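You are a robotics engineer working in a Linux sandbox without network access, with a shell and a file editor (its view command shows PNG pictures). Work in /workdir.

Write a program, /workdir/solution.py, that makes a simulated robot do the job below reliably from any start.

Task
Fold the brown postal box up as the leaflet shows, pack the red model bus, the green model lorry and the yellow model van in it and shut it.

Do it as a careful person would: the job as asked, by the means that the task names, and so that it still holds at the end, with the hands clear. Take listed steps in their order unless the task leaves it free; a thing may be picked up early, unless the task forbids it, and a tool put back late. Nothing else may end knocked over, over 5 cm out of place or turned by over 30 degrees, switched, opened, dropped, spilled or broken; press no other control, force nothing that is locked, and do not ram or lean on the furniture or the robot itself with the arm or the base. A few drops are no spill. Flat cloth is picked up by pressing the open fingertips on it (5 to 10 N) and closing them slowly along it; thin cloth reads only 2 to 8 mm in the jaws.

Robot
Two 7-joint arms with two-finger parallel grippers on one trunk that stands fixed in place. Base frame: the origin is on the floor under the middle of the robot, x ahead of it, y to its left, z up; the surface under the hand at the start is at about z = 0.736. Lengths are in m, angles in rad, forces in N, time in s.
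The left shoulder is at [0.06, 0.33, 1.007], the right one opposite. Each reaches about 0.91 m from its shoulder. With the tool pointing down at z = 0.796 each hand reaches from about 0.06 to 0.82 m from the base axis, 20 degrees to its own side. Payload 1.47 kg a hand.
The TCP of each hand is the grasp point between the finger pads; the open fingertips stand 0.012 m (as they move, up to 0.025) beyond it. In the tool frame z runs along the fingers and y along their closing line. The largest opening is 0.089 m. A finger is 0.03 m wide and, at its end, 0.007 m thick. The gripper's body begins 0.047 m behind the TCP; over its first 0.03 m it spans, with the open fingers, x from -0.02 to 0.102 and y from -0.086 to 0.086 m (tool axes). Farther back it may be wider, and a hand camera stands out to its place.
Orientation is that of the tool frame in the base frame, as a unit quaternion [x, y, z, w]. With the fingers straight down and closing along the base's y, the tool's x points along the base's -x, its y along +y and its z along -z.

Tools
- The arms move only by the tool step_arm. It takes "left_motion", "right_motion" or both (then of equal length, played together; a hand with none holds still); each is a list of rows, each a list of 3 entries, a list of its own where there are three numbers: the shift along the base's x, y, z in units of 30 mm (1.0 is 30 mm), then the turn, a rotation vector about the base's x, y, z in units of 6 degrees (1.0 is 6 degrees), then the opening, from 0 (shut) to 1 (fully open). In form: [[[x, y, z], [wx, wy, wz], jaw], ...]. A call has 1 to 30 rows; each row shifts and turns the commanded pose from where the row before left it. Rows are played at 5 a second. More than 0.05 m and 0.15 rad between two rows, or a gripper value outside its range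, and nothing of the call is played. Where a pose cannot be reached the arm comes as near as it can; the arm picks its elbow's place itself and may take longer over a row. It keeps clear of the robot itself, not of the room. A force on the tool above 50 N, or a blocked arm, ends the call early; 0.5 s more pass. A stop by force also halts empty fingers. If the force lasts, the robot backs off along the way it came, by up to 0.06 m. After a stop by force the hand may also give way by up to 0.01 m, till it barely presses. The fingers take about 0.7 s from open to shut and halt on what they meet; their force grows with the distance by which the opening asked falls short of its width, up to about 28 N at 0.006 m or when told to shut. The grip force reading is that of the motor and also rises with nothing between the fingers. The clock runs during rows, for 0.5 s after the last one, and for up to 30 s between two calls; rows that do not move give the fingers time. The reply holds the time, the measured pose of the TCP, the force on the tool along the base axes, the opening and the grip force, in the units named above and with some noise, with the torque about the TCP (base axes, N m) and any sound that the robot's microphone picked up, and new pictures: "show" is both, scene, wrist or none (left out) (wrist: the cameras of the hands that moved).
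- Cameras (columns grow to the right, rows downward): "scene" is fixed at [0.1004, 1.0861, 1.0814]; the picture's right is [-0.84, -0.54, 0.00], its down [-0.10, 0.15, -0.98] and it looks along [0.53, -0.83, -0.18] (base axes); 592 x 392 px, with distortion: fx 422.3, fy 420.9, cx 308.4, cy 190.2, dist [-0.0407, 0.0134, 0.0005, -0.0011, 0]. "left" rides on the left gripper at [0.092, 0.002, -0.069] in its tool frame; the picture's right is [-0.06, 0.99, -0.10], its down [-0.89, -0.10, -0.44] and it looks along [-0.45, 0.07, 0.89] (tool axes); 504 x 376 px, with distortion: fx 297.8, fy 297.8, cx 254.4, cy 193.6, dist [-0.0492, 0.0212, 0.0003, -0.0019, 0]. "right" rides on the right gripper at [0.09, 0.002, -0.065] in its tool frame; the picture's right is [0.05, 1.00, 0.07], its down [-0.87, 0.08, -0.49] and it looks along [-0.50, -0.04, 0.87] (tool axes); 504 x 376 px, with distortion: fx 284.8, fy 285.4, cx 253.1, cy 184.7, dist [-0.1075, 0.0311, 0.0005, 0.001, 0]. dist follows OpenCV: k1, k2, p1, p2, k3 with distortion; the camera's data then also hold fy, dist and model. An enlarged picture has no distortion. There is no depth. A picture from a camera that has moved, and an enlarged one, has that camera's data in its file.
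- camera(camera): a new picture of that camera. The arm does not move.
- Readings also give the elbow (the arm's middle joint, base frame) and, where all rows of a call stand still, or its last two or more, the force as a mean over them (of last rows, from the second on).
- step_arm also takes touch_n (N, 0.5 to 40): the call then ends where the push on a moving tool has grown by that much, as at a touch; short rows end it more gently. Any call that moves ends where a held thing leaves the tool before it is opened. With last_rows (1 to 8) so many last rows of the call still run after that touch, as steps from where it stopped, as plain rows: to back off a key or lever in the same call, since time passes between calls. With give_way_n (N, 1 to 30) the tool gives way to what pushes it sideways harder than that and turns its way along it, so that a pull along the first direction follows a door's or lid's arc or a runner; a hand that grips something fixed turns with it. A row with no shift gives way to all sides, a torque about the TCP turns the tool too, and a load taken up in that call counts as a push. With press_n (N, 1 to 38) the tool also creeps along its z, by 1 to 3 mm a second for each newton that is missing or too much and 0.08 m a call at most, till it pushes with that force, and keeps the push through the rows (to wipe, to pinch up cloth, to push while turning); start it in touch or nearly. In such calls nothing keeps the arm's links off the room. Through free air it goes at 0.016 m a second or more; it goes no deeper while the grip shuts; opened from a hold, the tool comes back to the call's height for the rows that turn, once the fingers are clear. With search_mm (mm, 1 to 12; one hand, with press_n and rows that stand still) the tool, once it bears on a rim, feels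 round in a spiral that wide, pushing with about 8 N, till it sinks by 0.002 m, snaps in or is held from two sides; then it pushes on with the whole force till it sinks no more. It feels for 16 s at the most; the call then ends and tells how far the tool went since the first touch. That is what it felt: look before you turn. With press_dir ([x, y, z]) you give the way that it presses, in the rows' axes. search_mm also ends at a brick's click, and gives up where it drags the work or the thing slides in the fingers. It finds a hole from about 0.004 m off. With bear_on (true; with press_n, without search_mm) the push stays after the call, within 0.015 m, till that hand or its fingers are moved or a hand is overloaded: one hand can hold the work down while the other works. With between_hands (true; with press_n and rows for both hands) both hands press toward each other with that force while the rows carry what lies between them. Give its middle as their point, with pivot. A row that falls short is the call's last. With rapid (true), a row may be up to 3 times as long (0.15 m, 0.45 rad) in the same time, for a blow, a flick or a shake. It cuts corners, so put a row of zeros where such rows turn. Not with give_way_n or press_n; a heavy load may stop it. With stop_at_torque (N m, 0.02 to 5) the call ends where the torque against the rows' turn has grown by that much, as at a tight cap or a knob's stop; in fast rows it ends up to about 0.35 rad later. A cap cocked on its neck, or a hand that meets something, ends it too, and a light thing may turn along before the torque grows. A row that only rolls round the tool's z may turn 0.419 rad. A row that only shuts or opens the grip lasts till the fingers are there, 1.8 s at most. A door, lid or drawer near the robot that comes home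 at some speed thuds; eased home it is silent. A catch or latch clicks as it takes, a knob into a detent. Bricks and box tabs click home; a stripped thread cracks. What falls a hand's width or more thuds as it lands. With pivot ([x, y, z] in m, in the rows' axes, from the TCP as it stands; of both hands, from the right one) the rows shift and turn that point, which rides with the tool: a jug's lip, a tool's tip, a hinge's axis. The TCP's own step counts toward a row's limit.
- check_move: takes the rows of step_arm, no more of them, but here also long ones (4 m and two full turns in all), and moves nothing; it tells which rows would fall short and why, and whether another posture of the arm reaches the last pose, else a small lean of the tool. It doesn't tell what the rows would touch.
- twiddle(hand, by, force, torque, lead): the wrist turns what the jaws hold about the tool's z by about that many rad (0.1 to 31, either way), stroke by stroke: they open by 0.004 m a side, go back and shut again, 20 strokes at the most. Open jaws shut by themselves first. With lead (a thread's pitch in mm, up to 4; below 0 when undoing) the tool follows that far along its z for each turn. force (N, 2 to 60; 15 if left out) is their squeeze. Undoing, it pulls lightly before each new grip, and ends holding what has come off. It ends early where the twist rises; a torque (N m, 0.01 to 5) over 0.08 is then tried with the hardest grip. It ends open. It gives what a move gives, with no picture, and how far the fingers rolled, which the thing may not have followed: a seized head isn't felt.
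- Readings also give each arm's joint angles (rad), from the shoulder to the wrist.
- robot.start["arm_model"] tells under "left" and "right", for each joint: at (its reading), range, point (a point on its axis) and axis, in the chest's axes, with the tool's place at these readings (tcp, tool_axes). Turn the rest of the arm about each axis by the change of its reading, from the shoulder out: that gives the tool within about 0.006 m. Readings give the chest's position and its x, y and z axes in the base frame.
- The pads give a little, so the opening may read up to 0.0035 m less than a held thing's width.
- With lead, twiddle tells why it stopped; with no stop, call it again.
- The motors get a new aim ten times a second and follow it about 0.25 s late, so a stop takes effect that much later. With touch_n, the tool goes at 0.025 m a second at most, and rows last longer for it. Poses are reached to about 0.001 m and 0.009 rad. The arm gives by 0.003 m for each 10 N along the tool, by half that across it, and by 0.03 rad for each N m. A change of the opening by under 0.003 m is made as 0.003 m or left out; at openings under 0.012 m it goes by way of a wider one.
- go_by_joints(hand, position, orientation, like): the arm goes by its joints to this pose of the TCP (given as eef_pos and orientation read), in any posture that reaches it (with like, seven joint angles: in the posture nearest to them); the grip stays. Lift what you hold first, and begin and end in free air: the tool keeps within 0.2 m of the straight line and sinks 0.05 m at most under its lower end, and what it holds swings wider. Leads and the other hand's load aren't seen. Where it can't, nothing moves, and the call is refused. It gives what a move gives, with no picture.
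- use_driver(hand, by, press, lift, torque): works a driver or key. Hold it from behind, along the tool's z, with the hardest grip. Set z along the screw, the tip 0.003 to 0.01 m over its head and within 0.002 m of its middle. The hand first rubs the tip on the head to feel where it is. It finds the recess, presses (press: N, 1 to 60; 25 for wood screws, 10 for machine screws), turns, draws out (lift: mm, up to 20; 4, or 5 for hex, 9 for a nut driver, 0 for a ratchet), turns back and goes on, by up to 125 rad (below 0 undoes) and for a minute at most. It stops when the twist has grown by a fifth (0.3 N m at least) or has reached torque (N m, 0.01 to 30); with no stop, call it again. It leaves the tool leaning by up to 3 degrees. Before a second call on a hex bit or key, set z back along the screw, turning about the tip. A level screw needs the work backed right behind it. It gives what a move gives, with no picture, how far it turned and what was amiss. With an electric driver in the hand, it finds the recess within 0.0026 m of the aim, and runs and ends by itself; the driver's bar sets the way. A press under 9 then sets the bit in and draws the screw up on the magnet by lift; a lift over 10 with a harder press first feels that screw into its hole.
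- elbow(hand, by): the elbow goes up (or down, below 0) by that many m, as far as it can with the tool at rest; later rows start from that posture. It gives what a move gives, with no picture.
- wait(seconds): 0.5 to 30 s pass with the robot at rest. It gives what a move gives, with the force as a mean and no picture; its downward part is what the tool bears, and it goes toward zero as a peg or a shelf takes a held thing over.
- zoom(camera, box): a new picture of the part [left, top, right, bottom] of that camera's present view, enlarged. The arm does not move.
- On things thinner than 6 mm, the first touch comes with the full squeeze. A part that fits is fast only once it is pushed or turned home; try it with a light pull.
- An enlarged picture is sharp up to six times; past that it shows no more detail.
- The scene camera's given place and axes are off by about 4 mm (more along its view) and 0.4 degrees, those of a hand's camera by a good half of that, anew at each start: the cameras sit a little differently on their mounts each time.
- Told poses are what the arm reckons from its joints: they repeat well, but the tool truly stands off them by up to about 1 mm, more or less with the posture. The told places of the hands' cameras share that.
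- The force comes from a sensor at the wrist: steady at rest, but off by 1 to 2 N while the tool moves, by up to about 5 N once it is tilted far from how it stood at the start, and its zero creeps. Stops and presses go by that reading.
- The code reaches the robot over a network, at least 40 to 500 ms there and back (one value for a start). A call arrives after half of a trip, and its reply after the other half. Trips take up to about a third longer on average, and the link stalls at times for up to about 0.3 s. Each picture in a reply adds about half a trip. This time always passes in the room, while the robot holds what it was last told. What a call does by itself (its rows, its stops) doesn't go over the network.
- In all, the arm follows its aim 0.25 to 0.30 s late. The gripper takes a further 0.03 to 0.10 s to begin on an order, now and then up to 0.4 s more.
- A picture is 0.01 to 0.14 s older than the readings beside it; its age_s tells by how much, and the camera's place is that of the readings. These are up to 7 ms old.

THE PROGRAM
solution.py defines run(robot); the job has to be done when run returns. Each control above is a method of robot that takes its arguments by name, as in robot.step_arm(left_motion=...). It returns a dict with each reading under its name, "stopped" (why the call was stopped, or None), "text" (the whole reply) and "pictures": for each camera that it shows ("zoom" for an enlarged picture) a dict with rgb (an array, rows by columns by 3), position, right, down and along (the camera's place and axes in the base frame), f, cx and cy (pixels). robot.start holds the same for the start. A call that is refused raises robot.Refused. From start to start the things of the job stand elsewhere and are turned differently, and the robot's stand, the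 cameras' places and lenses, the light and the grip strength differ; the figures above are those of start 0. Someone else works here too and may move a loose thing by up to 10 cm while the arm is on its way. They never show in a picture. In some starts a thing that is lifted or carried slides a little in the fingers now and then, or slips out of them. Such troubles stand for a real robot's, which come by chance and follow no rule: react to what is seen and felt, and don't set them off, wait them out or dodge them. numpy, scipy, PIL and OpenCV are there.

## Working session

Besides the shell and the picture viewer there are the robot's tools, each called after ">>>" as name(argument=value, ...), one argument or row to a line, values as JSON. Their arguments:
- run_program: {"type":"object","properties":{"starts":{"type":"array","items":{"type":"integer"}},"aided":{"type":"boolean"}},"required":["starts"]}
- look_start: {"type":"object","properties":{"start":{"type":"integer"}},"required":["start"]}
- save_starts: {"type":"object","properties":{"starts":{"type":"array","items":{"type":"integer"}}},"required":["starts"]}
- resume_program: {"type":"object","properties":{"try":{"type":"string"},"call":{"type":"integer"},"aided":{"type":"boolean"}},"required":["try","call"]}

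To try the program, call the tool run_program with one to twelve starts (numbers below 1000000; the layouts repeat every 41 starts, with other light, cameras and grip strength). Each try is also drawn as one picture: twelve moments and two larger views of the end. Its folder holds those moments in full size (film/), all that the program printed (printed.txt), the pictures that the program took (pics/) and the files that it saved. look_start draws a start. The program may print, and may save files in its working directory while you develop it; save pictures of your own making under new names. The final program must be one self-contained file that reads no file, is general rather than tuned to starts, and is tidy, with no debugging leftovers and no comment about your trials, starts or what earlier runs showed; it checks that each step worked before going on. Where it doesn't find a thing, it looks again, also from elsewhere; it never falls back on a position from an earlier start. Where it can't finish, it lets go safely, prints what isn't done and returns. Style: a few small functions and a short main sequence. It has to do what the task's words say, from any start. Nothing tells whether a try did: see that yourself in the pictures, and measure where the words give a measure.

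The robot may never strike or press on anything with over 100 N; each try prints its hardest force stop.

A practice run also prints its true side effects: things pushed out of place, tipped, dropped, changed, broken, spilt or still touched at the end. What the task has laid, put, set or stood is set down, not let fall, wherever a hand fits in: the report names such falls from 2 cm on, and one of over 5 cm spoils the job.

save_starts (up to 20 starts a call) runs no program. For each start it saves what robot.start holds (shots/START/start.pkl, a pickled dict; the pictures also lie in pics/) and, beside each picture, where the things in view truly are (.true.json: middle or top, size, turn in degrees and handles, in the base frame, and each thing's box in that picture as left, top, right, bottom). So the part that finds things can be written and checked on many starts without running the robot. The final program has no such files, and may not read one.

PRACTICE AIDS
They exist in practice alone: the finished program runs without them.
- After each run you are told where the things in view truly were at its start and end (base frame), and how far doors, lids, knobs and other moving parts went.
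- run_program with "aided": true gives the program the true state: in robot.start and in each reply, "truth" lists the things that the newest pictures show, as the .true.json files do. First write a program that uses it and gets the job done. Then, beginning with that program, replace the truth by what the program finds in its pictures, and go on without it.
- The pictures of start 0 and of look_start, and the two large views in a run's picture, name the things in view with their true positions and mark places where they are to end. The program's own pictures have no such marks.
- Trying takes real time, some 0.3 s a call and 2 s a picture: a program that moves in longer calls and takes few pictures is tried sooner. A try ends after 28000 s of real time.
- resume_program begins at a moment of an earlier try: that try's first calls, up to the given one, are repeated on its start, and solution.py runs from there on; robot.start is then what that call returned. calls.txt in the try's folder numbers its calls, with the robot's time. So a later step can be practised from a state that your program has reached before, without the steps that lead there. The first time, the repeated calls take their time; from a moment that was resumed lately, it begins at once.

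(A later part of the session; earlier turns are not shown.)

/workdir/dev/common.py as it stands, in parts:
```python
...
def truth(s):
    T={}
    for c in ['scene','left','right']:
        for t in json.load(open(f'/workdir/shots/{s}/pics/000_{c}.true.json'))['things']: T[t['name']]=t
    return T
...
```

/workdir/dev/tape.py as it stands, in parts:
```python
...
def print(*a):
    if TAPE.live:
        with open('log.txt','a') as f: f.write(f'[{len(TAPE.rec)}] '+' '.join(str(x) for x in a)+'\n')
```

View /workdir/tmp/a.png

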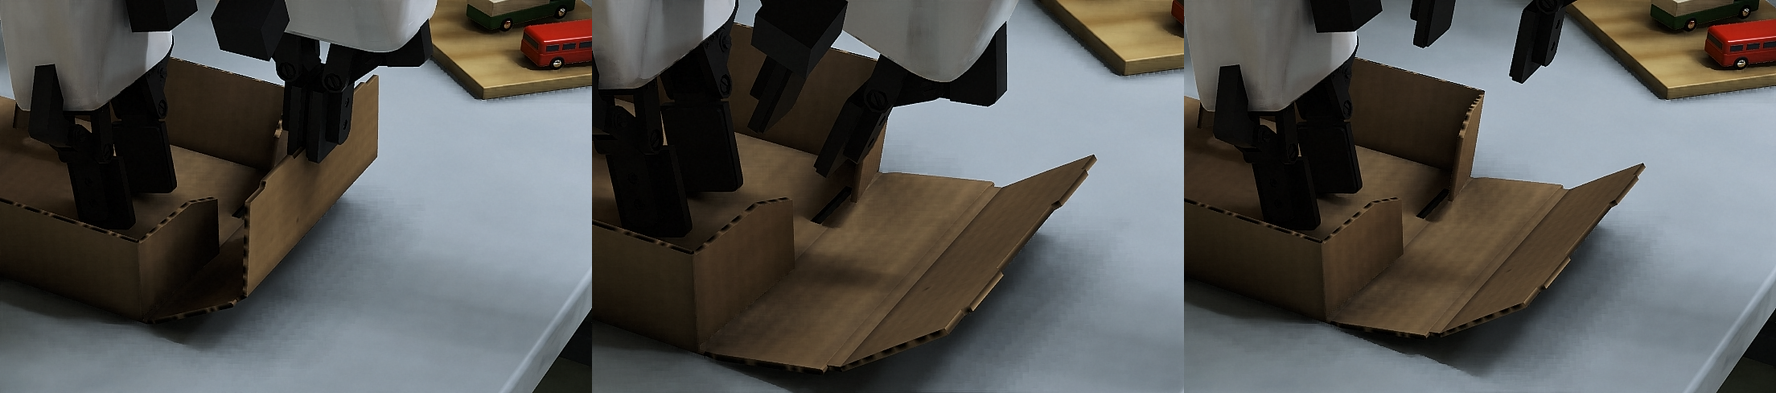

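```bash
cd /workdir && ls && cat dev/m.py && cat dev/aid.py
```

```text
__pycache__
dev
lg
mk
pics
runs
shots
solution.py
start0
tmp
import numpy as np
import cv2
from scipy.spatial.transform import Rotation as Rot

SIDE = {'left': 1, 'right': -1}
OTHER = {'left': 'right', 'right': 'left'}
FULL = 88.8
DOWN = np.diag([-1., 1., -1.])


def turn2(deg):
    c, s = np.cos(np.radians(deg)), np.sin(np.radians(deg))
    return np.array([[c, -s], [s, c]])


def tool_axes(pose):
    lean = Rot.from_rotvec([-pose[5], pose[4], 0], degrees=True)
    return (lean * Rot.from_euler('z', pose[3], degrees=True)).as_matrix() @ DOWN


def tip_length(gap):
    return np.sqrt(55 ** 2 - (gap / 2 - 9) ** 2) - 30.2


def tcp(pose):
    return pose[:3] - tool_axes(pose)[:, 2] * tip_length(pose[6])


class Frame:
    def __init__(self, x, y, z, yaw):
        self.o, self.yaw = np.array([x, y, z], float), yaw

    def point(self, p):
        p = np.asarray(p, float)
        return self.o + np.concatenate([p[..., :2] @ turn2(self.yaw).T, p[..., 2:]], -1)

    def local(self, p):
        p = np.asarray(p, float) - self.o
        return np.concatenate([p[..., :2] @ turn2(self.yaw), p[..., 2:]], -1)

    def pose(self, p, yaw=0, lean=(0, 0), gap=0, pad=None):
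        pose = np.array([*self.point(p), yaw + self.yaw, *(turn2(self.yaw) @ lean), gap])
        if pad is not None:
            across = tool_axes(pose)[:, 1]
            pose[:3] -= across * gap / 2 * np.sign(across[:2] @ turn2(self.yaw) @ pad)
        return pose


class Arms:
    def __init__(self, robot):
        self.robot, self.last, self.heard = robot, robot.start, []
        self.aim = {h: np.zeros(7) for h in SIDE}
        self.aim = {h: self.measured(h) for h in SIDE}
        self.loaded = set()

    def measured(self, hand):
        axes = Rot.from_quat(self.last[hand + '_orientation']).as_matrix()
        gap = self.last[hand + '_width'] * 1000
        up = -axes[:, 2]
        lean = up[:2] * np.degrees(np.arccos(min(up[2], 1))) / max(np.hypot(*up[:2]), 1e-9)
        pose = np.array([0, 0, 0, self.aim[hand][3], *lean, gap])
        rest = tool_axes(pose).T @ axes
        pose[3] -= np.degrees(np.arctan2(rest[1, 0], rest[0, 0]))
        pose[:3] = np.array(self.last[hand + '_eef_pos']) * 1000 - up * tip_length(gap)
        return pose

    def force(self, hand):
        return np.array(self.last[hand + '_ft_force'])

    def resync(self, hand):
        pose, gap = self.measured(hand), self.aim[hand][6]
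        pose[:3] += tool_axes(pose)[:, 2] * (tip_length(gap) - tip_length(pose[6]))
        pose[6] = gap
        self.aim[hand] = pose

    def move(self, step=40, **kw):
        ways = {h: np.vstack([self.aim[h], kw.pop(h)]) for h in SIDE if h in kw}
        legs = max(len(w) for w in ways.values())
        ways = {h: np.vstack([w] + [w[-1]] * (legs - len(w))) for h, w in ways.items()}
        poses = {h: [] for h in ways}
        for i in range(legs - 1):
            change = [w[i + 1] - w[i] for w in ways.values()]
            n = max(1, *(int(np.ceil(max(np.linalg.norm(d[:3]) / step, np.linalg.norm(d[3:6]) / 7.5, abs(d[6]) / min(20, 2 * step)))) for d in change))
            for h, w in ways.items():
                poses[h] += list(np.linspace(w[i], w[i + 1], n + 1)[1:])
        for first in range(0, len(poses[h]), 30):
            rows = {h + '_motion': [self.row(h, p) for p in poses[h][first:first + 30]] for h in ways}
            self.last = self.robot.step_arm(**rows, **kw)
            note(self)
            if self.last['stopped']:
                for h in ways:
                    self.resync(h)
                return False
        return True

    def row(self, hand, pose):
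        old, self.aim[hand] = self.aim[hand], pose
        turn = Rot.from_matrix(tool_axes(pose) @ tool_axes(old).T).as_rotvec(degrees=True)
        return [((tcp(pose) - tcp(old)) / 30).tolist(), (turn / 6).tolist(), float(np.clip(pose[6] / FULL, 0, 1))]

    def go(self, hand, *way, **kw):
        return self.move(**{hand: list(way)}, **kw)


def raised(pose, dz):
    return pose + [0, 0, dz, 0, 0, 0, 0]


def at_height(pose, z):
    return raised(pose, z - pose[2])

PB = 'brown postal box'
def things(a): return {t['name']: t for t in a.last.get('truth', [])}
def truebox(a):
    T = things(a)
    M={'':(0,0),' back wall':(71.5,0),' front wall':(-71.5,0),' left side':(0,86.5),' right side':(0,-86.5)}
    a=np.array([M[k] for k in M if PB+k in T]); b=np.array([T[PB+k].get('pivot',T[PB+k]['centre'])[:2] for k in M if PB+k in T])*1000
    A=a-a.mean(0);B=b-b.mean(0); th=np.degrees(np.arctan2((A[:,0]*B[:,1]-A[:,1]*B[:,0]).sum(),(A*B).sum()))
    c=b.mean(0)-turn2(th)@a.mean(0)
    return Frame(c[0],c[1],T[PB]['centre'][2]*1000-1.5,th)
SH={'left side':'LS','right side':'RS','left front ear':'LFE','right front ear':'RFE','left back ear':'LBE','right back ear':'RBE','front wall':'FW','wall top':'WT','inner wall':'IW','back wall':'BW','lid':'LID','lid flap':'FL','left lid wing':'LW','right lid wing':'RW'}
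def angles(a, only=None):
    T = things(a)
    s = ' '.join(f"{v}={T[PB+' '+k]['now']:.0f}" for k, v in SH.items() if PB + ' ' + k in T and abs(T[PB+' '+k]['now'])>0.5 and (not only or v in only))
    if PB in T:
        B=truebox(a); s += f" box {B.o[0]:.0f} {B.o[1]:.0f} {B.yaw:.1f}" + (f" tilt {T[PB]['tilt']}" if T[PB]['tilt'] else '')
    return s
ONLY=None
def rep(a, B, tag, *hands):
    o = f'{tag}:'
    f = lambda v: ','.join(f'{x:.0f}' for x in v)
    for h in hands:
        m = a.measured(h); F = a.force(h); F[:2] = F[:2] @ turn2(B.yaw)
        o += f" {h[0]} {f(B.local(m[:3]))} e {f(B.local(m[:3])-B.local(a.aim[h][:3]))} F {','.join(f'{x:.1f}' for x in F)} w{m[6]:.0f}"
    print(o, '|', angles(a, ONLY))
KNOWN=('clock','left_','right_','chest','left joints','right joints','stops so far','hardest')
def note(a):
    for l in a.last['text'].split('\n'):
        if not l.startswith(KNOWN) and 'changed by as' not in l: print('   !', l[:170])
def zoomat(a, p, w):
    cam = a.robot.start['pictures']['scene']
    d = np.array(p) / 1000 - cam['position']; z = d @ cam['along']
    u = cam['cx'] + cam['f'] * (d @ cam['right']) / z; v = cam['cy'] + cam['f'] * (d @ cam['down']) / z
    w = w / 1000 * cam['f'] / z
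    a.robot.zoom(camera='scene', box=[max(0,int(u - w)), max(0,int(v - w * 2 / 3)), min(591,int(u + w)), min(391,int(v + w * 2 / 3))])
```

```bash
cd /workdir && cat dev/e5.py && cat dev/e6.py && cat dev/tape.py && cat mk && cat lg && cat dev/common.py
```

```text
def hop(a, B, clear=95, **goal):
    z = B.o[2] + clear
    a.move(**{h: [at_height(a.aim[h], max(z, a.aim[h][2]))] for h in goal}, step=25)
    for h in a.loaded & set(goal):
        a.resync(h)
    a.loaded -= set(goal)
    a.move(**{h: [at_height(p, max(z, p[2])), p] for h, p in goal.items()}, step=30)

def pin(a, B, h, force=25):
    a.go(h, at_height(a.aim[h], B.o[2]), step=5)
    a.go(h, *[a.aim[h]] * 4, press_n=force, bear_on=True, press_dir=[0, 0, -1])
    a.loaded.add(h)
    B2 = truebox(a); B.o[:2] = B2.o[:2]; B.yaw = B2.yaw
    rep(a, B, 'pin', h)


def holder(B, h):
    s = SIDE[h]
    return B.pose([0, s * 38, 18], s * 270, (0, s * 16), 60)

def lift_side(a, B, h, waits):
    s = SIDE[h]
    pad = lambda y, z, lean=6, gap=44: B.pose([0, s * y, z], s * 180, (0, s * lean), gap, (0, s))
    hop(a, B, **{h: pad(145, 15), OTHER[h]: holder(B, OTHER[h])})
    pin(a, B, OTHER[h])
    arc = lambda t, r: pad(86.5 + r * np.cos(np.radians(t)), -0.3 + r * np.sin(np.radians(t)))
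    a.go(h, pad(143, -0.3), pad(143, -0.3), arc(0, 40), step=4); rep(a, B, 'edge', h)
    a.go(h, *[arc(t, np.interp(t, [25, 55], [40, 48])) for t in range(5, 56, 5)], step=5); rep(a, B, 'up', h)
    a.go(h, pad(88, 36, 12, 34), step=8); rep(a, B, '90', h)
    for w in waits:
        a.go(h, pad(75, 35, 16, 30), pad(62, 28, 18, 26), step=8); rep(a, B, 'over', h)
        a.last = a.robot.wait(seconds=w); rep(a, B, f'held {w}', h)
        a.go(h, pad(75, 35, 16, 30), pad(112, 36, 6, 44), step=10); rep(a, B, 'rest', h)
    hop(a, B, **{h: pad(112, 80)})

def ear(a, B, h, e, g):
    s = SIDE[h]
    def corner(t, r=42):
        t = np.radians(t)
        return B.pose([e * (68.2 + r * np.cos(t) + 16), s * (86.5 - r * np.sin(t) + 8 * max(np.cos(t), 0)), 9], s * 180, (0, 0), 62, (0, -s))
    start = B.pose([e * 126, s * 135, 9], s * 180, (0, 0), 62, (0, -s))
    hop(a, B, 80, **{h: start})
    a.go(h, corner(0), corner(30), step=8); rep(a, B, 'e30', h)
    a.go(h, corner(60), corner(90), step=8); rep(a, B, 'e90', h)
    a.go(h, corner(110), corner(130), step=8); rep(a, B, 'e130', h)
    shut = lambda g: B.pose([e * 46, s * 88, 9], s * 180, (0, 0), g, (0, s))
    a.go(h, shut(g), shut(g), step=6); rep(a, B, 'pinch', h)
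    a.go(h, B.pose([e * 90, s * 112, 9], s * 180, (0, 0), 88, (0, s)), step=10); rep(a, B, 'open', h)


def run(robot):
    a = Arms(robot); B = truebox(a)
    lift_side(a, B, 'left', (.5, 5, 15, 30)); lift_side(a, B, 'right', (20,))
    for h in ('right', 'left'):
        s = SIDE[h]
        if h == 'left':
            hop(a, B, **{h: B.pose([-126, s * 160, 80], s * 180), OTHER[h]: holder(B, OTHER[h])})
            pin(a, B, OTHER[h], 20)
        ear(a, B, h, -1, 25); ear(a, B, h, 1, 17)
        a.go(h, raised(a.aim[h], 70))
    hop(a, B, left=B.pose([-185, 0, 60], 270, (-6, 0), 44, (-1, 0)), right=B.pose([35, -100, 120], -180, (18, 0)))
    rep(a, B, 'end')
    zoomat(a, B.o, 250)
    return a, B

run5 = run
def run(robot):
    global ONLY
    a, B = run5(robot)
    ONLY = ('LS','LFE','RFE','FW','WT','IW')
    h = 'left'
    pad = lambda x, z, lean=6, gap=44: B.pose([x, 0, z], 270, (-lean, 0), gap, (-1, 0))
    hop(a, B, left=pad(-186, 15), right=B.pose([25, 0, 18], -180, (18, 0), 40))
    pin(a, B, 'right')
    arc = lambda t, r: pad(-122.5 - r * np.cos(np.radians(t)), -1 + r * np.sin(np.radians(t)))
    a.resync(h); a.go(h, pad(-179.5, 6), pad(-179.5, -1), pad(-179.5, -1), arc(0, 42), step=4); rep(a, B, 'edge', h)
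    for t in (15, 30, 50, 70):
        a.go(h, arc(t - 8, 42), arc(t, 42), step=4); rep(a, B, f'arc {t}', h)
    a.go(h, arc(70, 62), step=10); rep(a, B, f'free', h)
    B = truebox(a)
    a.go(h, pad(-180, 55), pad(-178, 14), step=15)
    a.go(h, pad(-150, 14), pad(-125, 22, 0, 25), step=8); rep(a, B, f'90', h)
    a.go(h, pad(-124, 22, 0, 0), pad(-124, 22, 0, 0), step=8); rep(a, B, f'grip', h)
    car = lambda t: pad(-71.5 - 51.5 * np.cos(np.radians(t)), 22 + 51 * np.sin(np.radians(t)), 0, 0)
    for t in (20, 40, 60, 80, 90):
        a.go(h, car(t - 10), car(t), step=5); rep(a, B, f'carry {t}', h)
    zoomat(a, B.point([-60,0,40]), 150)
    a.go(h, pad(-73, 73, 0, 30), pad(-73, 88, 6, 30), step=8); rep(a, B, f'open', h)
    for x, z in ((-60, 87), (-48, 80), (-40, 70), (-34, 58), (-34, 48)):
        a.go(h, pad(x, z, 18, 24), step=6); rep(a, B, f'over {x} {z}', h)
    zoomat(a, B.point([-60,0,40]), 120)
    a.go(h, pad(-50, 80, 18, 24), pad(-80, 120, 6, 44), step=10); rep(a, B, 'free', h)
    zoomat(a, B.point([-60,0,40]), 150)
    return a, B

import pickle, traceback
class Tape:
    """Development only: records replies, and replays those of an earlier try up to the resumed call."""
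    def __init__(s, robot, resume=None):
        s.robot = robot; s.Refused = robot.Refused; s.rec = []; s.old = []; s.start = robot.start
        if resume:
            s.start, rec = pickle.load(open(f'/workdir/runs/{resume[0]}/tape.pkl', 'rb')); s.old = rec[:resume[1]]
    @property
    def live(s): return len(s.rec) >= len(s.old)
    def __getattr__(s, name):
        def call(**kw):
            if len(s.rec) < len(s.old):
                n, k, r = s.old[len(s.rec)]
                assert n == name, (len(s.rec), n, name)
                for m in ('left_motion', 'right_motion'):
                    if m in k or m in kw:
                        a = np.array([[*x[0], *x[1], x[2]] for x in k[m]]); c = np.array([[*x[0], *x[1], x[2]] for x in kw[m]])
                        assert a.shape == c.shape and abs(a - c).max() < .02, ('tape differs at call', len(s.rec) + 1)
            else:
                r = getattr(s.robot, name)(**kw)
            s.rec.append((name, kw, r))
            return r
        return call
_run = run
def run(robot):
    global TAPE
    TAPE = t = Tape(robot, RESUME)
    try:
        _run(t)
    except Exception:
        t.old = []
        print(traceback.format_exc()[-1500:])
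    pickle.dump((t.start, t.rec), open('tape.pkl', 'wb'))
def print(*a):
    if TAPE.live:
        with open('log.txt','a') as f: f.write(f'[{len(TAPE.rec)}] '+' '.join(str(x) for x in a)+'\n')
#!/bin/bash
# usage: mk "files" [run call]
cd /workdir; : > solution.py
for f in $1; do cat dev/$f.py >> solution.py; done
if [ -n "$2" ]; then r=$(basename $(ls -d runs/$2*)); echo "RESUME=('$r',$3)" >> solution.py; echo $r; else echo "RESUME=None" >> solution.py; fi
cat dev/tape.py >> solution.py; python3 -m py_compile solution.py
#!/bin/bash
cd /workdir; d=$(ls -d runs/* | tail -1); echo $d; grep -v "changed by as" $d/log.txt; date
z=$(ls $d/pics/*zoom.png 2>/dev/null | tail -${1:-6}); [ -n "$z" ] && python3 tmp/mont.py tmp/a.png ${2:-3} ${3:-0.8} $z
true
import json,pickle,numpy as np,cv2
def truth(s):
    T={}
    for c in ['scene','left','right']:
        for t in json.load(open(f'/workdir/shots/{s}/pics/000_{c}.true.json'))['things']: T[t['name']]=t
    return T
def start(s): return pickle.load(open(f'/workdir/shots/{s}/start.pkl','rb'))
def loadpic(f):
    d=json.load(open(f[:-4]+'.json')); d={k:np.array(v) if isinstance(v,list) else v for k,v in d.items()}
    d['rgb']=cv2.imread(f)[:,:,::-1].copy(); return d
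def project(pic,P):
    d=np.asarray(P)-pic['position']; z=d@pic['along']; x=d@pic['right']/z; y=d@pic['down']/z
    k1,k2,p1,p2,k3=pic.get('dist',np.zeros(5)); r2=x*x+y*y; g=1+k1*r2+k2*r2*r2
    u=x*g+2*p1*x*y+p2*(r2+2*x*x); v=y*g+p1*(r2+2*y*y)+2*p2*x*y
    o=np.stack([pic['cx']+pic['f']*u,pic['cy']+pic.get('fy',pic['f'])*v],-1); o[(z<0.01)|(r2>2.5)]=-1e4
    return o
def ray(pic,uv):
    K=np.array([[pic['f'],0,pic['cx']],[0,pic.get('fy',pic['f']),pic['cy']],[0,0,1]])
    n=cv2.undistortPoints(np.array(uv,float).reshape(-1,1,2),K,np.array(pic.get('dist',np.zeros(5)),float)).reshape(-1,2)
    return n[:,:1]*pic['right']+n[:,1:]*pic['down']+pic['along']
def boxpose(T):
    P='brown postal box'
    M={'':(0,0),' back wall':(97.3,0),' front wall':(-97.4,0),' inner wall':(-154.7,0),' left back ear':(96.7,112),' right back ear':(96.7,-112),' left front ear':(-97.55,111.9),' right front ear':(-97.55,-111.9),' left side':(0,112.2),' right side':(0,-112.2),' lid':(189.1,0),' wall top':(-126.1,0)}
    a=np.array([M[k] for k in M if P+k in T])/1000; b=np.array([T[P+k]['centre'][:2] for k in M if P+k in T])
    A=a-a.mean(0);B=b-b.mean(0); th=np.arctan2((A[:,0]*B[:,1]-A[:,1]*B[:,0]).sum(),(A*B).sum())
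    R=np.array([[np.cos(th),-np.sin(th)],[np.sin(th),np.cos(th)]]); c=b.mean(0)-R@a.mean(0)
    z=(T[P]['foot_top_z'][0]+T[P]['foot_top_z'][1]-.003+T[P]['centre'][2]-.0015)/3
    return c[0],c[1],th,z
def ortho(pic,o,ex,ey,w,h):
    i,j=np.meshgrid(np.arange(w),np.arange(h)); P=o+i[...,None]*ex+j[...,None]*ey
    uv=project(pic,P).astype(np.float32); return cv2.remap(pic['rgb'],uv[...,0],uv[...,1],cv2.INTER_CUBIC)
```

```bash
cd /workdir && ls runs && ls runs/016* runs/016*/film runs/011*/film && cat runs/016*/log.txt && cat runs/011*/log.txt
```

```text
003_start8
004_start4
005_start0
006_start0
007_start0
008_start0
009_start0
010_start4
011_start4
012_start4
013_start4
014_start4
015_start4
016_start4
runs/011_start4/film:
00_0s.png
01_14s.png
02_25s.png
03_35s.png
04_89s.png
05_101s.png
06_132s.png
07_148s.png
08_167s.png
09_177s.png
10_197s.png
11_213s.png

runs/016_start4:
calls.txt
film
film.png
log.txt
pics
printed.txt
solution.py
tape.pkl

runs/016_start4/film:
00_212s.png
01_212s.png
02_224s.png
03_224s.png
04_224s.png
05_238s.png
06_238s.png
07_252s.png
08_252s.png
09_252s.png
10_256s.png
11_256s.png
[75] pin: r 25,2,7 e 1,3,7 F -6.9,-6.6,25.5 w42 | LS=79 LFE=78 RFE=78 box 475 116 2.7
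[76] edge: l -150,-0,3 e -8,-0,2 F -16.4,-0.1,13.8 w48 | LS=79 LFE=78 RFE=78 box 479 117 2.9
[77] arc 15: l -147,2,9 e -6,2,-3 F -11.7,-0.0,0.0 w46 | LS=79 LFE=78 RFE=78 FW=1 WT=2 IW=2 box 482 118 2.7
[78] arc 30: l -144,2,19 e -7,2,-3 F -13.9,0.5,1.9 w47 | LS=79 LFE=78 RFE=78 WT=9 IW=9 box 483 119 2.7
[79] arc 50: l -136,2,33 e -8,2,-0 F -16.8,1.8,7.6 w48 | LS=79 LFE=78 RFE=78 WT=15 IW=21 box 484 119 2.5
[80] arc 70: l -121,1,45 e -6,1,4 F -15.0,6.9,18.2 w48 | LS=79 LFE=78 RFE=78 WT=4 IW=55 box 484 119 2.7
[81] free: l -122,0,59 e -0,0,-0 F 0.1,0.2,-0.7 w44 | LS=79 LFE=78 RFE=78 IW=24 box 484 119 2.7
[83]    ! stopped in row 7 (right hand): the force on the tool passed its limit at 50 N (the readings are from after the stop); the commanded pose is now the measured one
[83] 90: l -133,-1,16 e -0,-0,0 F 0.6,0.1,-0.1 w25 | LS=79 LFE=77 RFE=77 WT=1 IW=25 box 515 120 2.7
[84] grip: l -125,-1,25 e -1,-1,3 F -6.9,1.1,9.2 w11 | LS=79 LFE=77 RFE=77 WT=1 IW=39 box 522 118 2.4
[85] carry 20: l -119,0,39 e 1,0,-0 F 1.3,-1.0,0.5 w7 | LS=79 LFE=77 RFE=77 FW=4 WT=7 IW=44 box 519 119 2.4
[86] carry 40: l -111,1,55 e 0,1,-0 F 0.7,-0.8,-1.5 w5 | LS=79 LFE=77 RFE=77 FW=13 WT=9 IW=46 box 519 119 2.4
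[87] carry 60: l -97,1,66 e 0,1,-1 F 0.2,-0.4,-1.9 w4 | LS=79 LFE=77 RFE=77 FW=20 WT=11 IW=51 box 519 119 2.2
[88] carry 80: l -81,1,72 e -1,1,0 F -3.0,-0.5,0.4 w3 | LS=79 LFE=77 RFE=77 FW=28 WT=12 IW=51 box 524 120 2.4
[89] carry 90: l -72,0,74 e -1,0,1 F -5.1,-0.8,1.9 w3 | LS=79 LFE=77 RFE=77 FW=30 WT=12 IW=52 box 530 120 2.7
[91] open: l -57,1,90 e 1,1,0 F 0.1,0.2,-0.1 w30 | LS=79 LFE=77 RFE=77 FW=11 IW=25 box 530 121 2.4
[92] over -60 87: l -49,1,90 e -0,1,-0 F 0.2,0.1,0.4 w24 | LS=79 LFE=77 RFE=77 FW=11 IW=25 box 530 121 2.5
[93] over -48 80: l -36,1,84 e 0,1,0 F -0.1,-0.1,0.1 w24 | LS=79 LFE=77 RFE=77 FW=11 IW=25 box 530 121 2.5
[94] over -40 70: l -28,1,73 e 1,1,-0 F -0.0,-0.2,0.2 w24 | LS=79 LFE=77 RFE=77 FW=11 IW=25 box 530 121 2.5
[95] over -34 58: l -22,-1,66 e 0,-1,4 F -4.9,-0.3,4.9 w24 | LS=79 LFE=77 RFE=77 FW=11 IW=25 box 530 121 2.5
[96] over -34 48: l -23,-1,57 e -0,-1,6 F -7.4,0.2,7.9 w25 | LS=79 LFE=77 RFE=77 FW=11 IW=25 box 530 121 2.5
[98] free: l -59,1,123 e -0,1,0 F 0.2,-0.0,-0.6 w44 | LS=79 LFE=77 RFE=77 FW=11 IW=25 box 530 121 2.4
[5] pin: r 0,-38,7 e 1,1,7 F -5.8,-8.0,25.9 w63 |  box 470 114 2.5
[6] edge: l 0,113,3 e 0,9,1 F 0.4,15.5,3.4 w46 |  box 470 114 2.5
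[7] up: l 0,95,43 e 0,3,1 F 1.2,6.9,1.8 w45 | LS=50 box 470 114 2.5
[8] 90: l 1,73,40 e 1,1,1 F 0.9,3.6,2.0 w34 | LS=86 box 471 114 2.4
[9] over: l 1,51,33 e 1,1,1 F 0.8,2.8,1.9 w26 | LS=132 box 471 114 2.5
[10] held 0.5: l 1,51,33 e 1,1,1 F 0.8,2.7,1.7 w26 | LS=132 box 471 114 2.5
[11] rest: l 1,90,39 e 1,0,1 F 0.1,0.1,-0.5 w44 | LS=71 box 471 114 2.7
[12] over: l 0,50,33 e 0,1,1 F -0.3,3.2,1.0 w26 | LS=132 box 471 115 2.7
[13] held 5: l 1,51,33 e 1,1,1 F 0.1,3.3,0.7 w26 | LS=132 box 471 115 2.7
[14] rest: l 1,90,39 e 1,-0,1 F 0.4,-0.2,-0.3 w44 | LS=78 box 471 115 2.5
[15] over: l 0,50,33 e 0,0,1 F 0.0,3.3,0.8 w27 | LS=132 box 471 115 2.5
[16] held 15: l 1,50,33 e 1,0,1 F 0.9,3.4,0.6 w27 | LS=132 box 472 115 2.4
[17] rest: l 1,90,40 e 1,-0,1 F 0.2,0.2,-0.3 w44 | LS=78 box 472 115 2.4
[18] over: l 0,50,33 e 0,1,1 F -0.4,2.8,1.0 w26 | LS=132 box 472 115 2.4
[19] held 30: l 1,51,33 e 1,1,1 F 0.6,3.0,0.8 w26 | LS=132 box 472 116 2.7
[20] rest: l 0,90,40 e 0,0,1 F -0.1,0.2,-0.2 w44 | LS=79 box 472 116 2.7
[23]    ! stopped in row 3 (right hand): the held thing left the tool; the commanded pose is now the measured one
[26] pin: l -0,38,7 e 1,-0,7 F -6.4,1.2,26.1 w63 | LS=79 box 472 115 2.7
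[27] edge: r 1,-113,3 e 1,-8,1 F -1.7,-12.8,6.5 w46 | LS=79 box 472 115 2.9
[28] up: r 1,-96,41 e 1,-4,0 F 0.3,-6.2,1.7 w45 | LS=79 RS=47 box 473 116 2.9
[29] 90: r -0,-73,40 e -0,-2,1 F 0.2,-2.5,2.2 w34 | LS=79 RS=87 box 473 116 2.9
[30] over: r -0,-51,33 e -0,-1,1 F -0.9,-2.7,3.1 w27 | LS=79 RS=129 box 473 116 2.9
[31] held 20: r 0,-51,33 e 0,-1,1 F 0.9,-2.5,2.0 w27 | LS=79 RS=130 box 473 116 2.9
[32] rest: r -0,-90,39 e -0,-0,1 F 0.2,-0.3,-0.1 w44 | LS=79 RS=77 box 473 116 2.9
[37] e30: r -121,-104,9 e -1,-0,0 F -0.1,-0.9,0.0 w62 | LS=79 RS=89 RFE=32 box 474 115 2.9
[38] e90: r -86,-76,9 e -1,-1,0 F -0.5,-0.7,0.3 w62 | LS=79 RS=86 RFE=87 box 474 115 2.9
[39] e130: r -58,-86,9 e -0,-1,0 F -0.7,0.3,0.0 w62 | LS=79 RS=81 RFE=129 box 474 115 2.9
[40] pinch: r -47,-76,10 e -1,-1,1 F -1.3,-1.2,-0.1 w25 | LS=79 RS=88 RFE=148 box 474 115 2.7
[41] open: r -91,-69,9 e -1,-1,-0 F -0.3,-0.5,0.1 w88 | LS=79 RS=77 RFE=78 box 474 115 2.7
[44] e30: r 120,-105,9 e -1,-1,-0 F 0.8,-0.9,-0.4 w62 | LS=79 RS=90 RFE=78 RBE=34 box 474 115 2.7
[45] e90: r 83,-76,10 e -1,-1,1 F 0.7,-0.8,0.4 w62 | LS=79 RS=89 RFE=78 RBE=96 box 474 115 2.7
[46] e130: r 56,-85,9 e -1,-0,0 F 0.3,0.3,0.2 w62 | LS=79 RS=83 RFE=78 RBE=133 box 474 115 2.7
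[47] pinch: r 46,-80,9 e -0,-0,-0 F 1.2,-0.6,0.0 w17 | LS=79 RS=88 RFE=78 RBE=161 box 474 115 2.7
[48] open: r 89,-69,9 e -1,-1,-0 F -0.0,-0.6,0.0 w88 | LS=79 RS=78 RFE=78 RBE=85 box 474 115 2.7
[50]    ! stopped in row 3 (left hand): the held thing left the tool; the commanded pose is now the measured one
[53] pin: r -1,-39,7 e 1,0,7 F -5.5,-6.6,21.1 w63 | LS=79 RS=78 RFE=78 RBE=85 box 474 115 2.7
[56] e30: l -122,103,9 e -1,-0,0 F -0.2,0.8,-0.5 w61 | LS=89 RS=78 LFE=33 RFE=78 RBE=85 box 474 115 2.7
[57] e90: l -86,76,9 e -2,0,-0 F -0.3,0.2,-0.1 w62 | LS=86 RS=78 LFE=89 RFE=78 RBE=85 box 474 115 2.7
[58] e130: l -59,86,9 e -1,0,-0 F -0.6,0.2,0.0 w62 | LS=82 RS=78 LFE=129 RFE=78 RBE=85 box 474 116 2.7
[59] pinch: l -47,75,9 e -1,-0,-0 F -0.8,0.5,-0.6 w25 | LS=89 RS=78 LFE=148 RFE=78 RBE=85 box 474 116 2.7
[60] open: l -91,68,9 e -1,0,0 F -0.3,0.7,-0.5 w88 | LS=79 RS=78 LFE=78 RFE=78 RBE=85 box 474 116 2.7
[63] e30: l 120,104,9 e -1,0,-0 F -0.2,1.2,-0.4 w61 | LS=90 RS=78 LFE=78 RFE=78 LBE=34 RBE=85 box 475 116 2.9
[64] e90: l 84,76,9 e -1,0,-0 F 0.9,0.2,-0.1 w62 | LS=90 RS=78 LFE=78 RFE=78 LBE=94 RBE=85 box 475 116 2.7
[65] e130: l 57,85,9 e -0,0,-0 F 0.5,-0.6,-0.2 w62 | LS=85 RS=78 LFE=78 RFE=78 LBE=132 RBE=85 box 475 116 2.8
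[66] pinch: l 46,80,9 e -0,0,-0 F 1.1,0.2,-0.8 w18 | LS=89 RS=78 LFE=78 RFE=78 LBE=160 RBE=85 box 475 116 2.8
[67] open: l 90,68,9 e -0,0,-0 F -0.1,-0.1,-0.5 w88 | LS=79 RS=78 LFE=78 RFE=78 LBE=84 RBE=85 box 475 116 2.9
[69]    ! stopped in row 3 (right hand): the held thing left the tool; the commanded pose is now the measured one
[70] end: | LS=79 RS=78 LFE=78 RFE=78 LBE=84 RBE=85 box 474 115 2.9
```

View /workdir/start0/pics/000_scene.png

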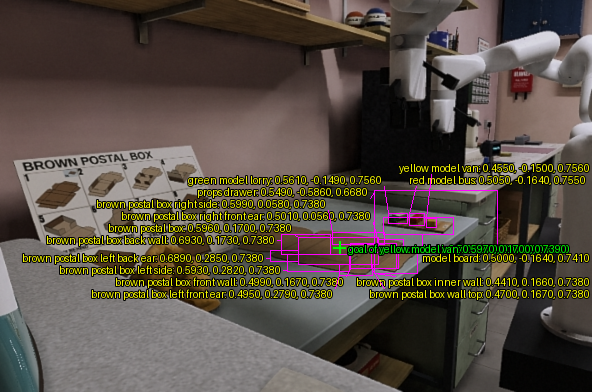

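```bash
cd /workdir && ls runs/016*/pics | head -20; ls runs/011*/pics; python3 - <<'E'
import sys; sys.path.insert(0,'dev')
from common import *
T=truth(4)
for k,t in T.items():
    if k in ('brown postal box','brown postal box inner wall','brown postal box lid','brown postal box lid flap','brown postal box left lid wing','red model bus','brown postal box wall top','brown postal box back wall'): print(t)
E
```

```text
092_zoom.json
092_zoom.png
113_zoom.json
113_zoom.png
121_zoom.json
121_zoom.png
123_zoom.json
123_zoom.png
000_left.json
000_left.png
000_right.json
000_right.png
000_scene.json
000_scene.png
090_zoom.json
090_zoom.png
{'name': 'brown postal box', 'centre': [0.47, 0.114, 0.745], 'size': [0.173, 0.143, 0.003], 'yaw': -87.0, 'tilt': 0, 'foot_top_z': [0.744, 0.747], 'box': [504, 111, 513, 125]}
{'name': 'red model bus', 'centre': [0.377, -0.203, 0.763], 'size': [0.074, 0.026, 0.021], 'yaw': 48.0, 'tilt': 0, 'foot_top_z': [0.752, 0.773]}
{'name': 'brown postal box wall top', 'centre': [0.344, 0.108, 0.745], 'moves': 'turns', 'axis': [-0.04, 1.0, 0.0], 'pivot': [0.347, 0.108, 0.745], 'now': -0.0, 'shut_open': [90.0, 0.0]}
{'name': 'brown postal box inner wall', 'centre': [0.315, 0.107, 0.745], 'handles': [[0.298, 0.106, 0.745]], 'moves': 'turns', 'axis': [-0.04, 1.0, 0.0], 'pivot': [0.341, 0.108, 0.745], 'now': -0.0, 'shut_open': [90.0, 0.0]}
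{'name': 'brown postal box back wall', 'centre': [0.567, 0.118, 0.745], 'moves': 'turns', 'axis': [0.04, -1.0, 0.0], 'pivot': [0.541, 0.117, 0.745], 'now': -0.0, 'shut_open': [90.0, 0.0], 'box': [485, 124, 513, 165]}
```

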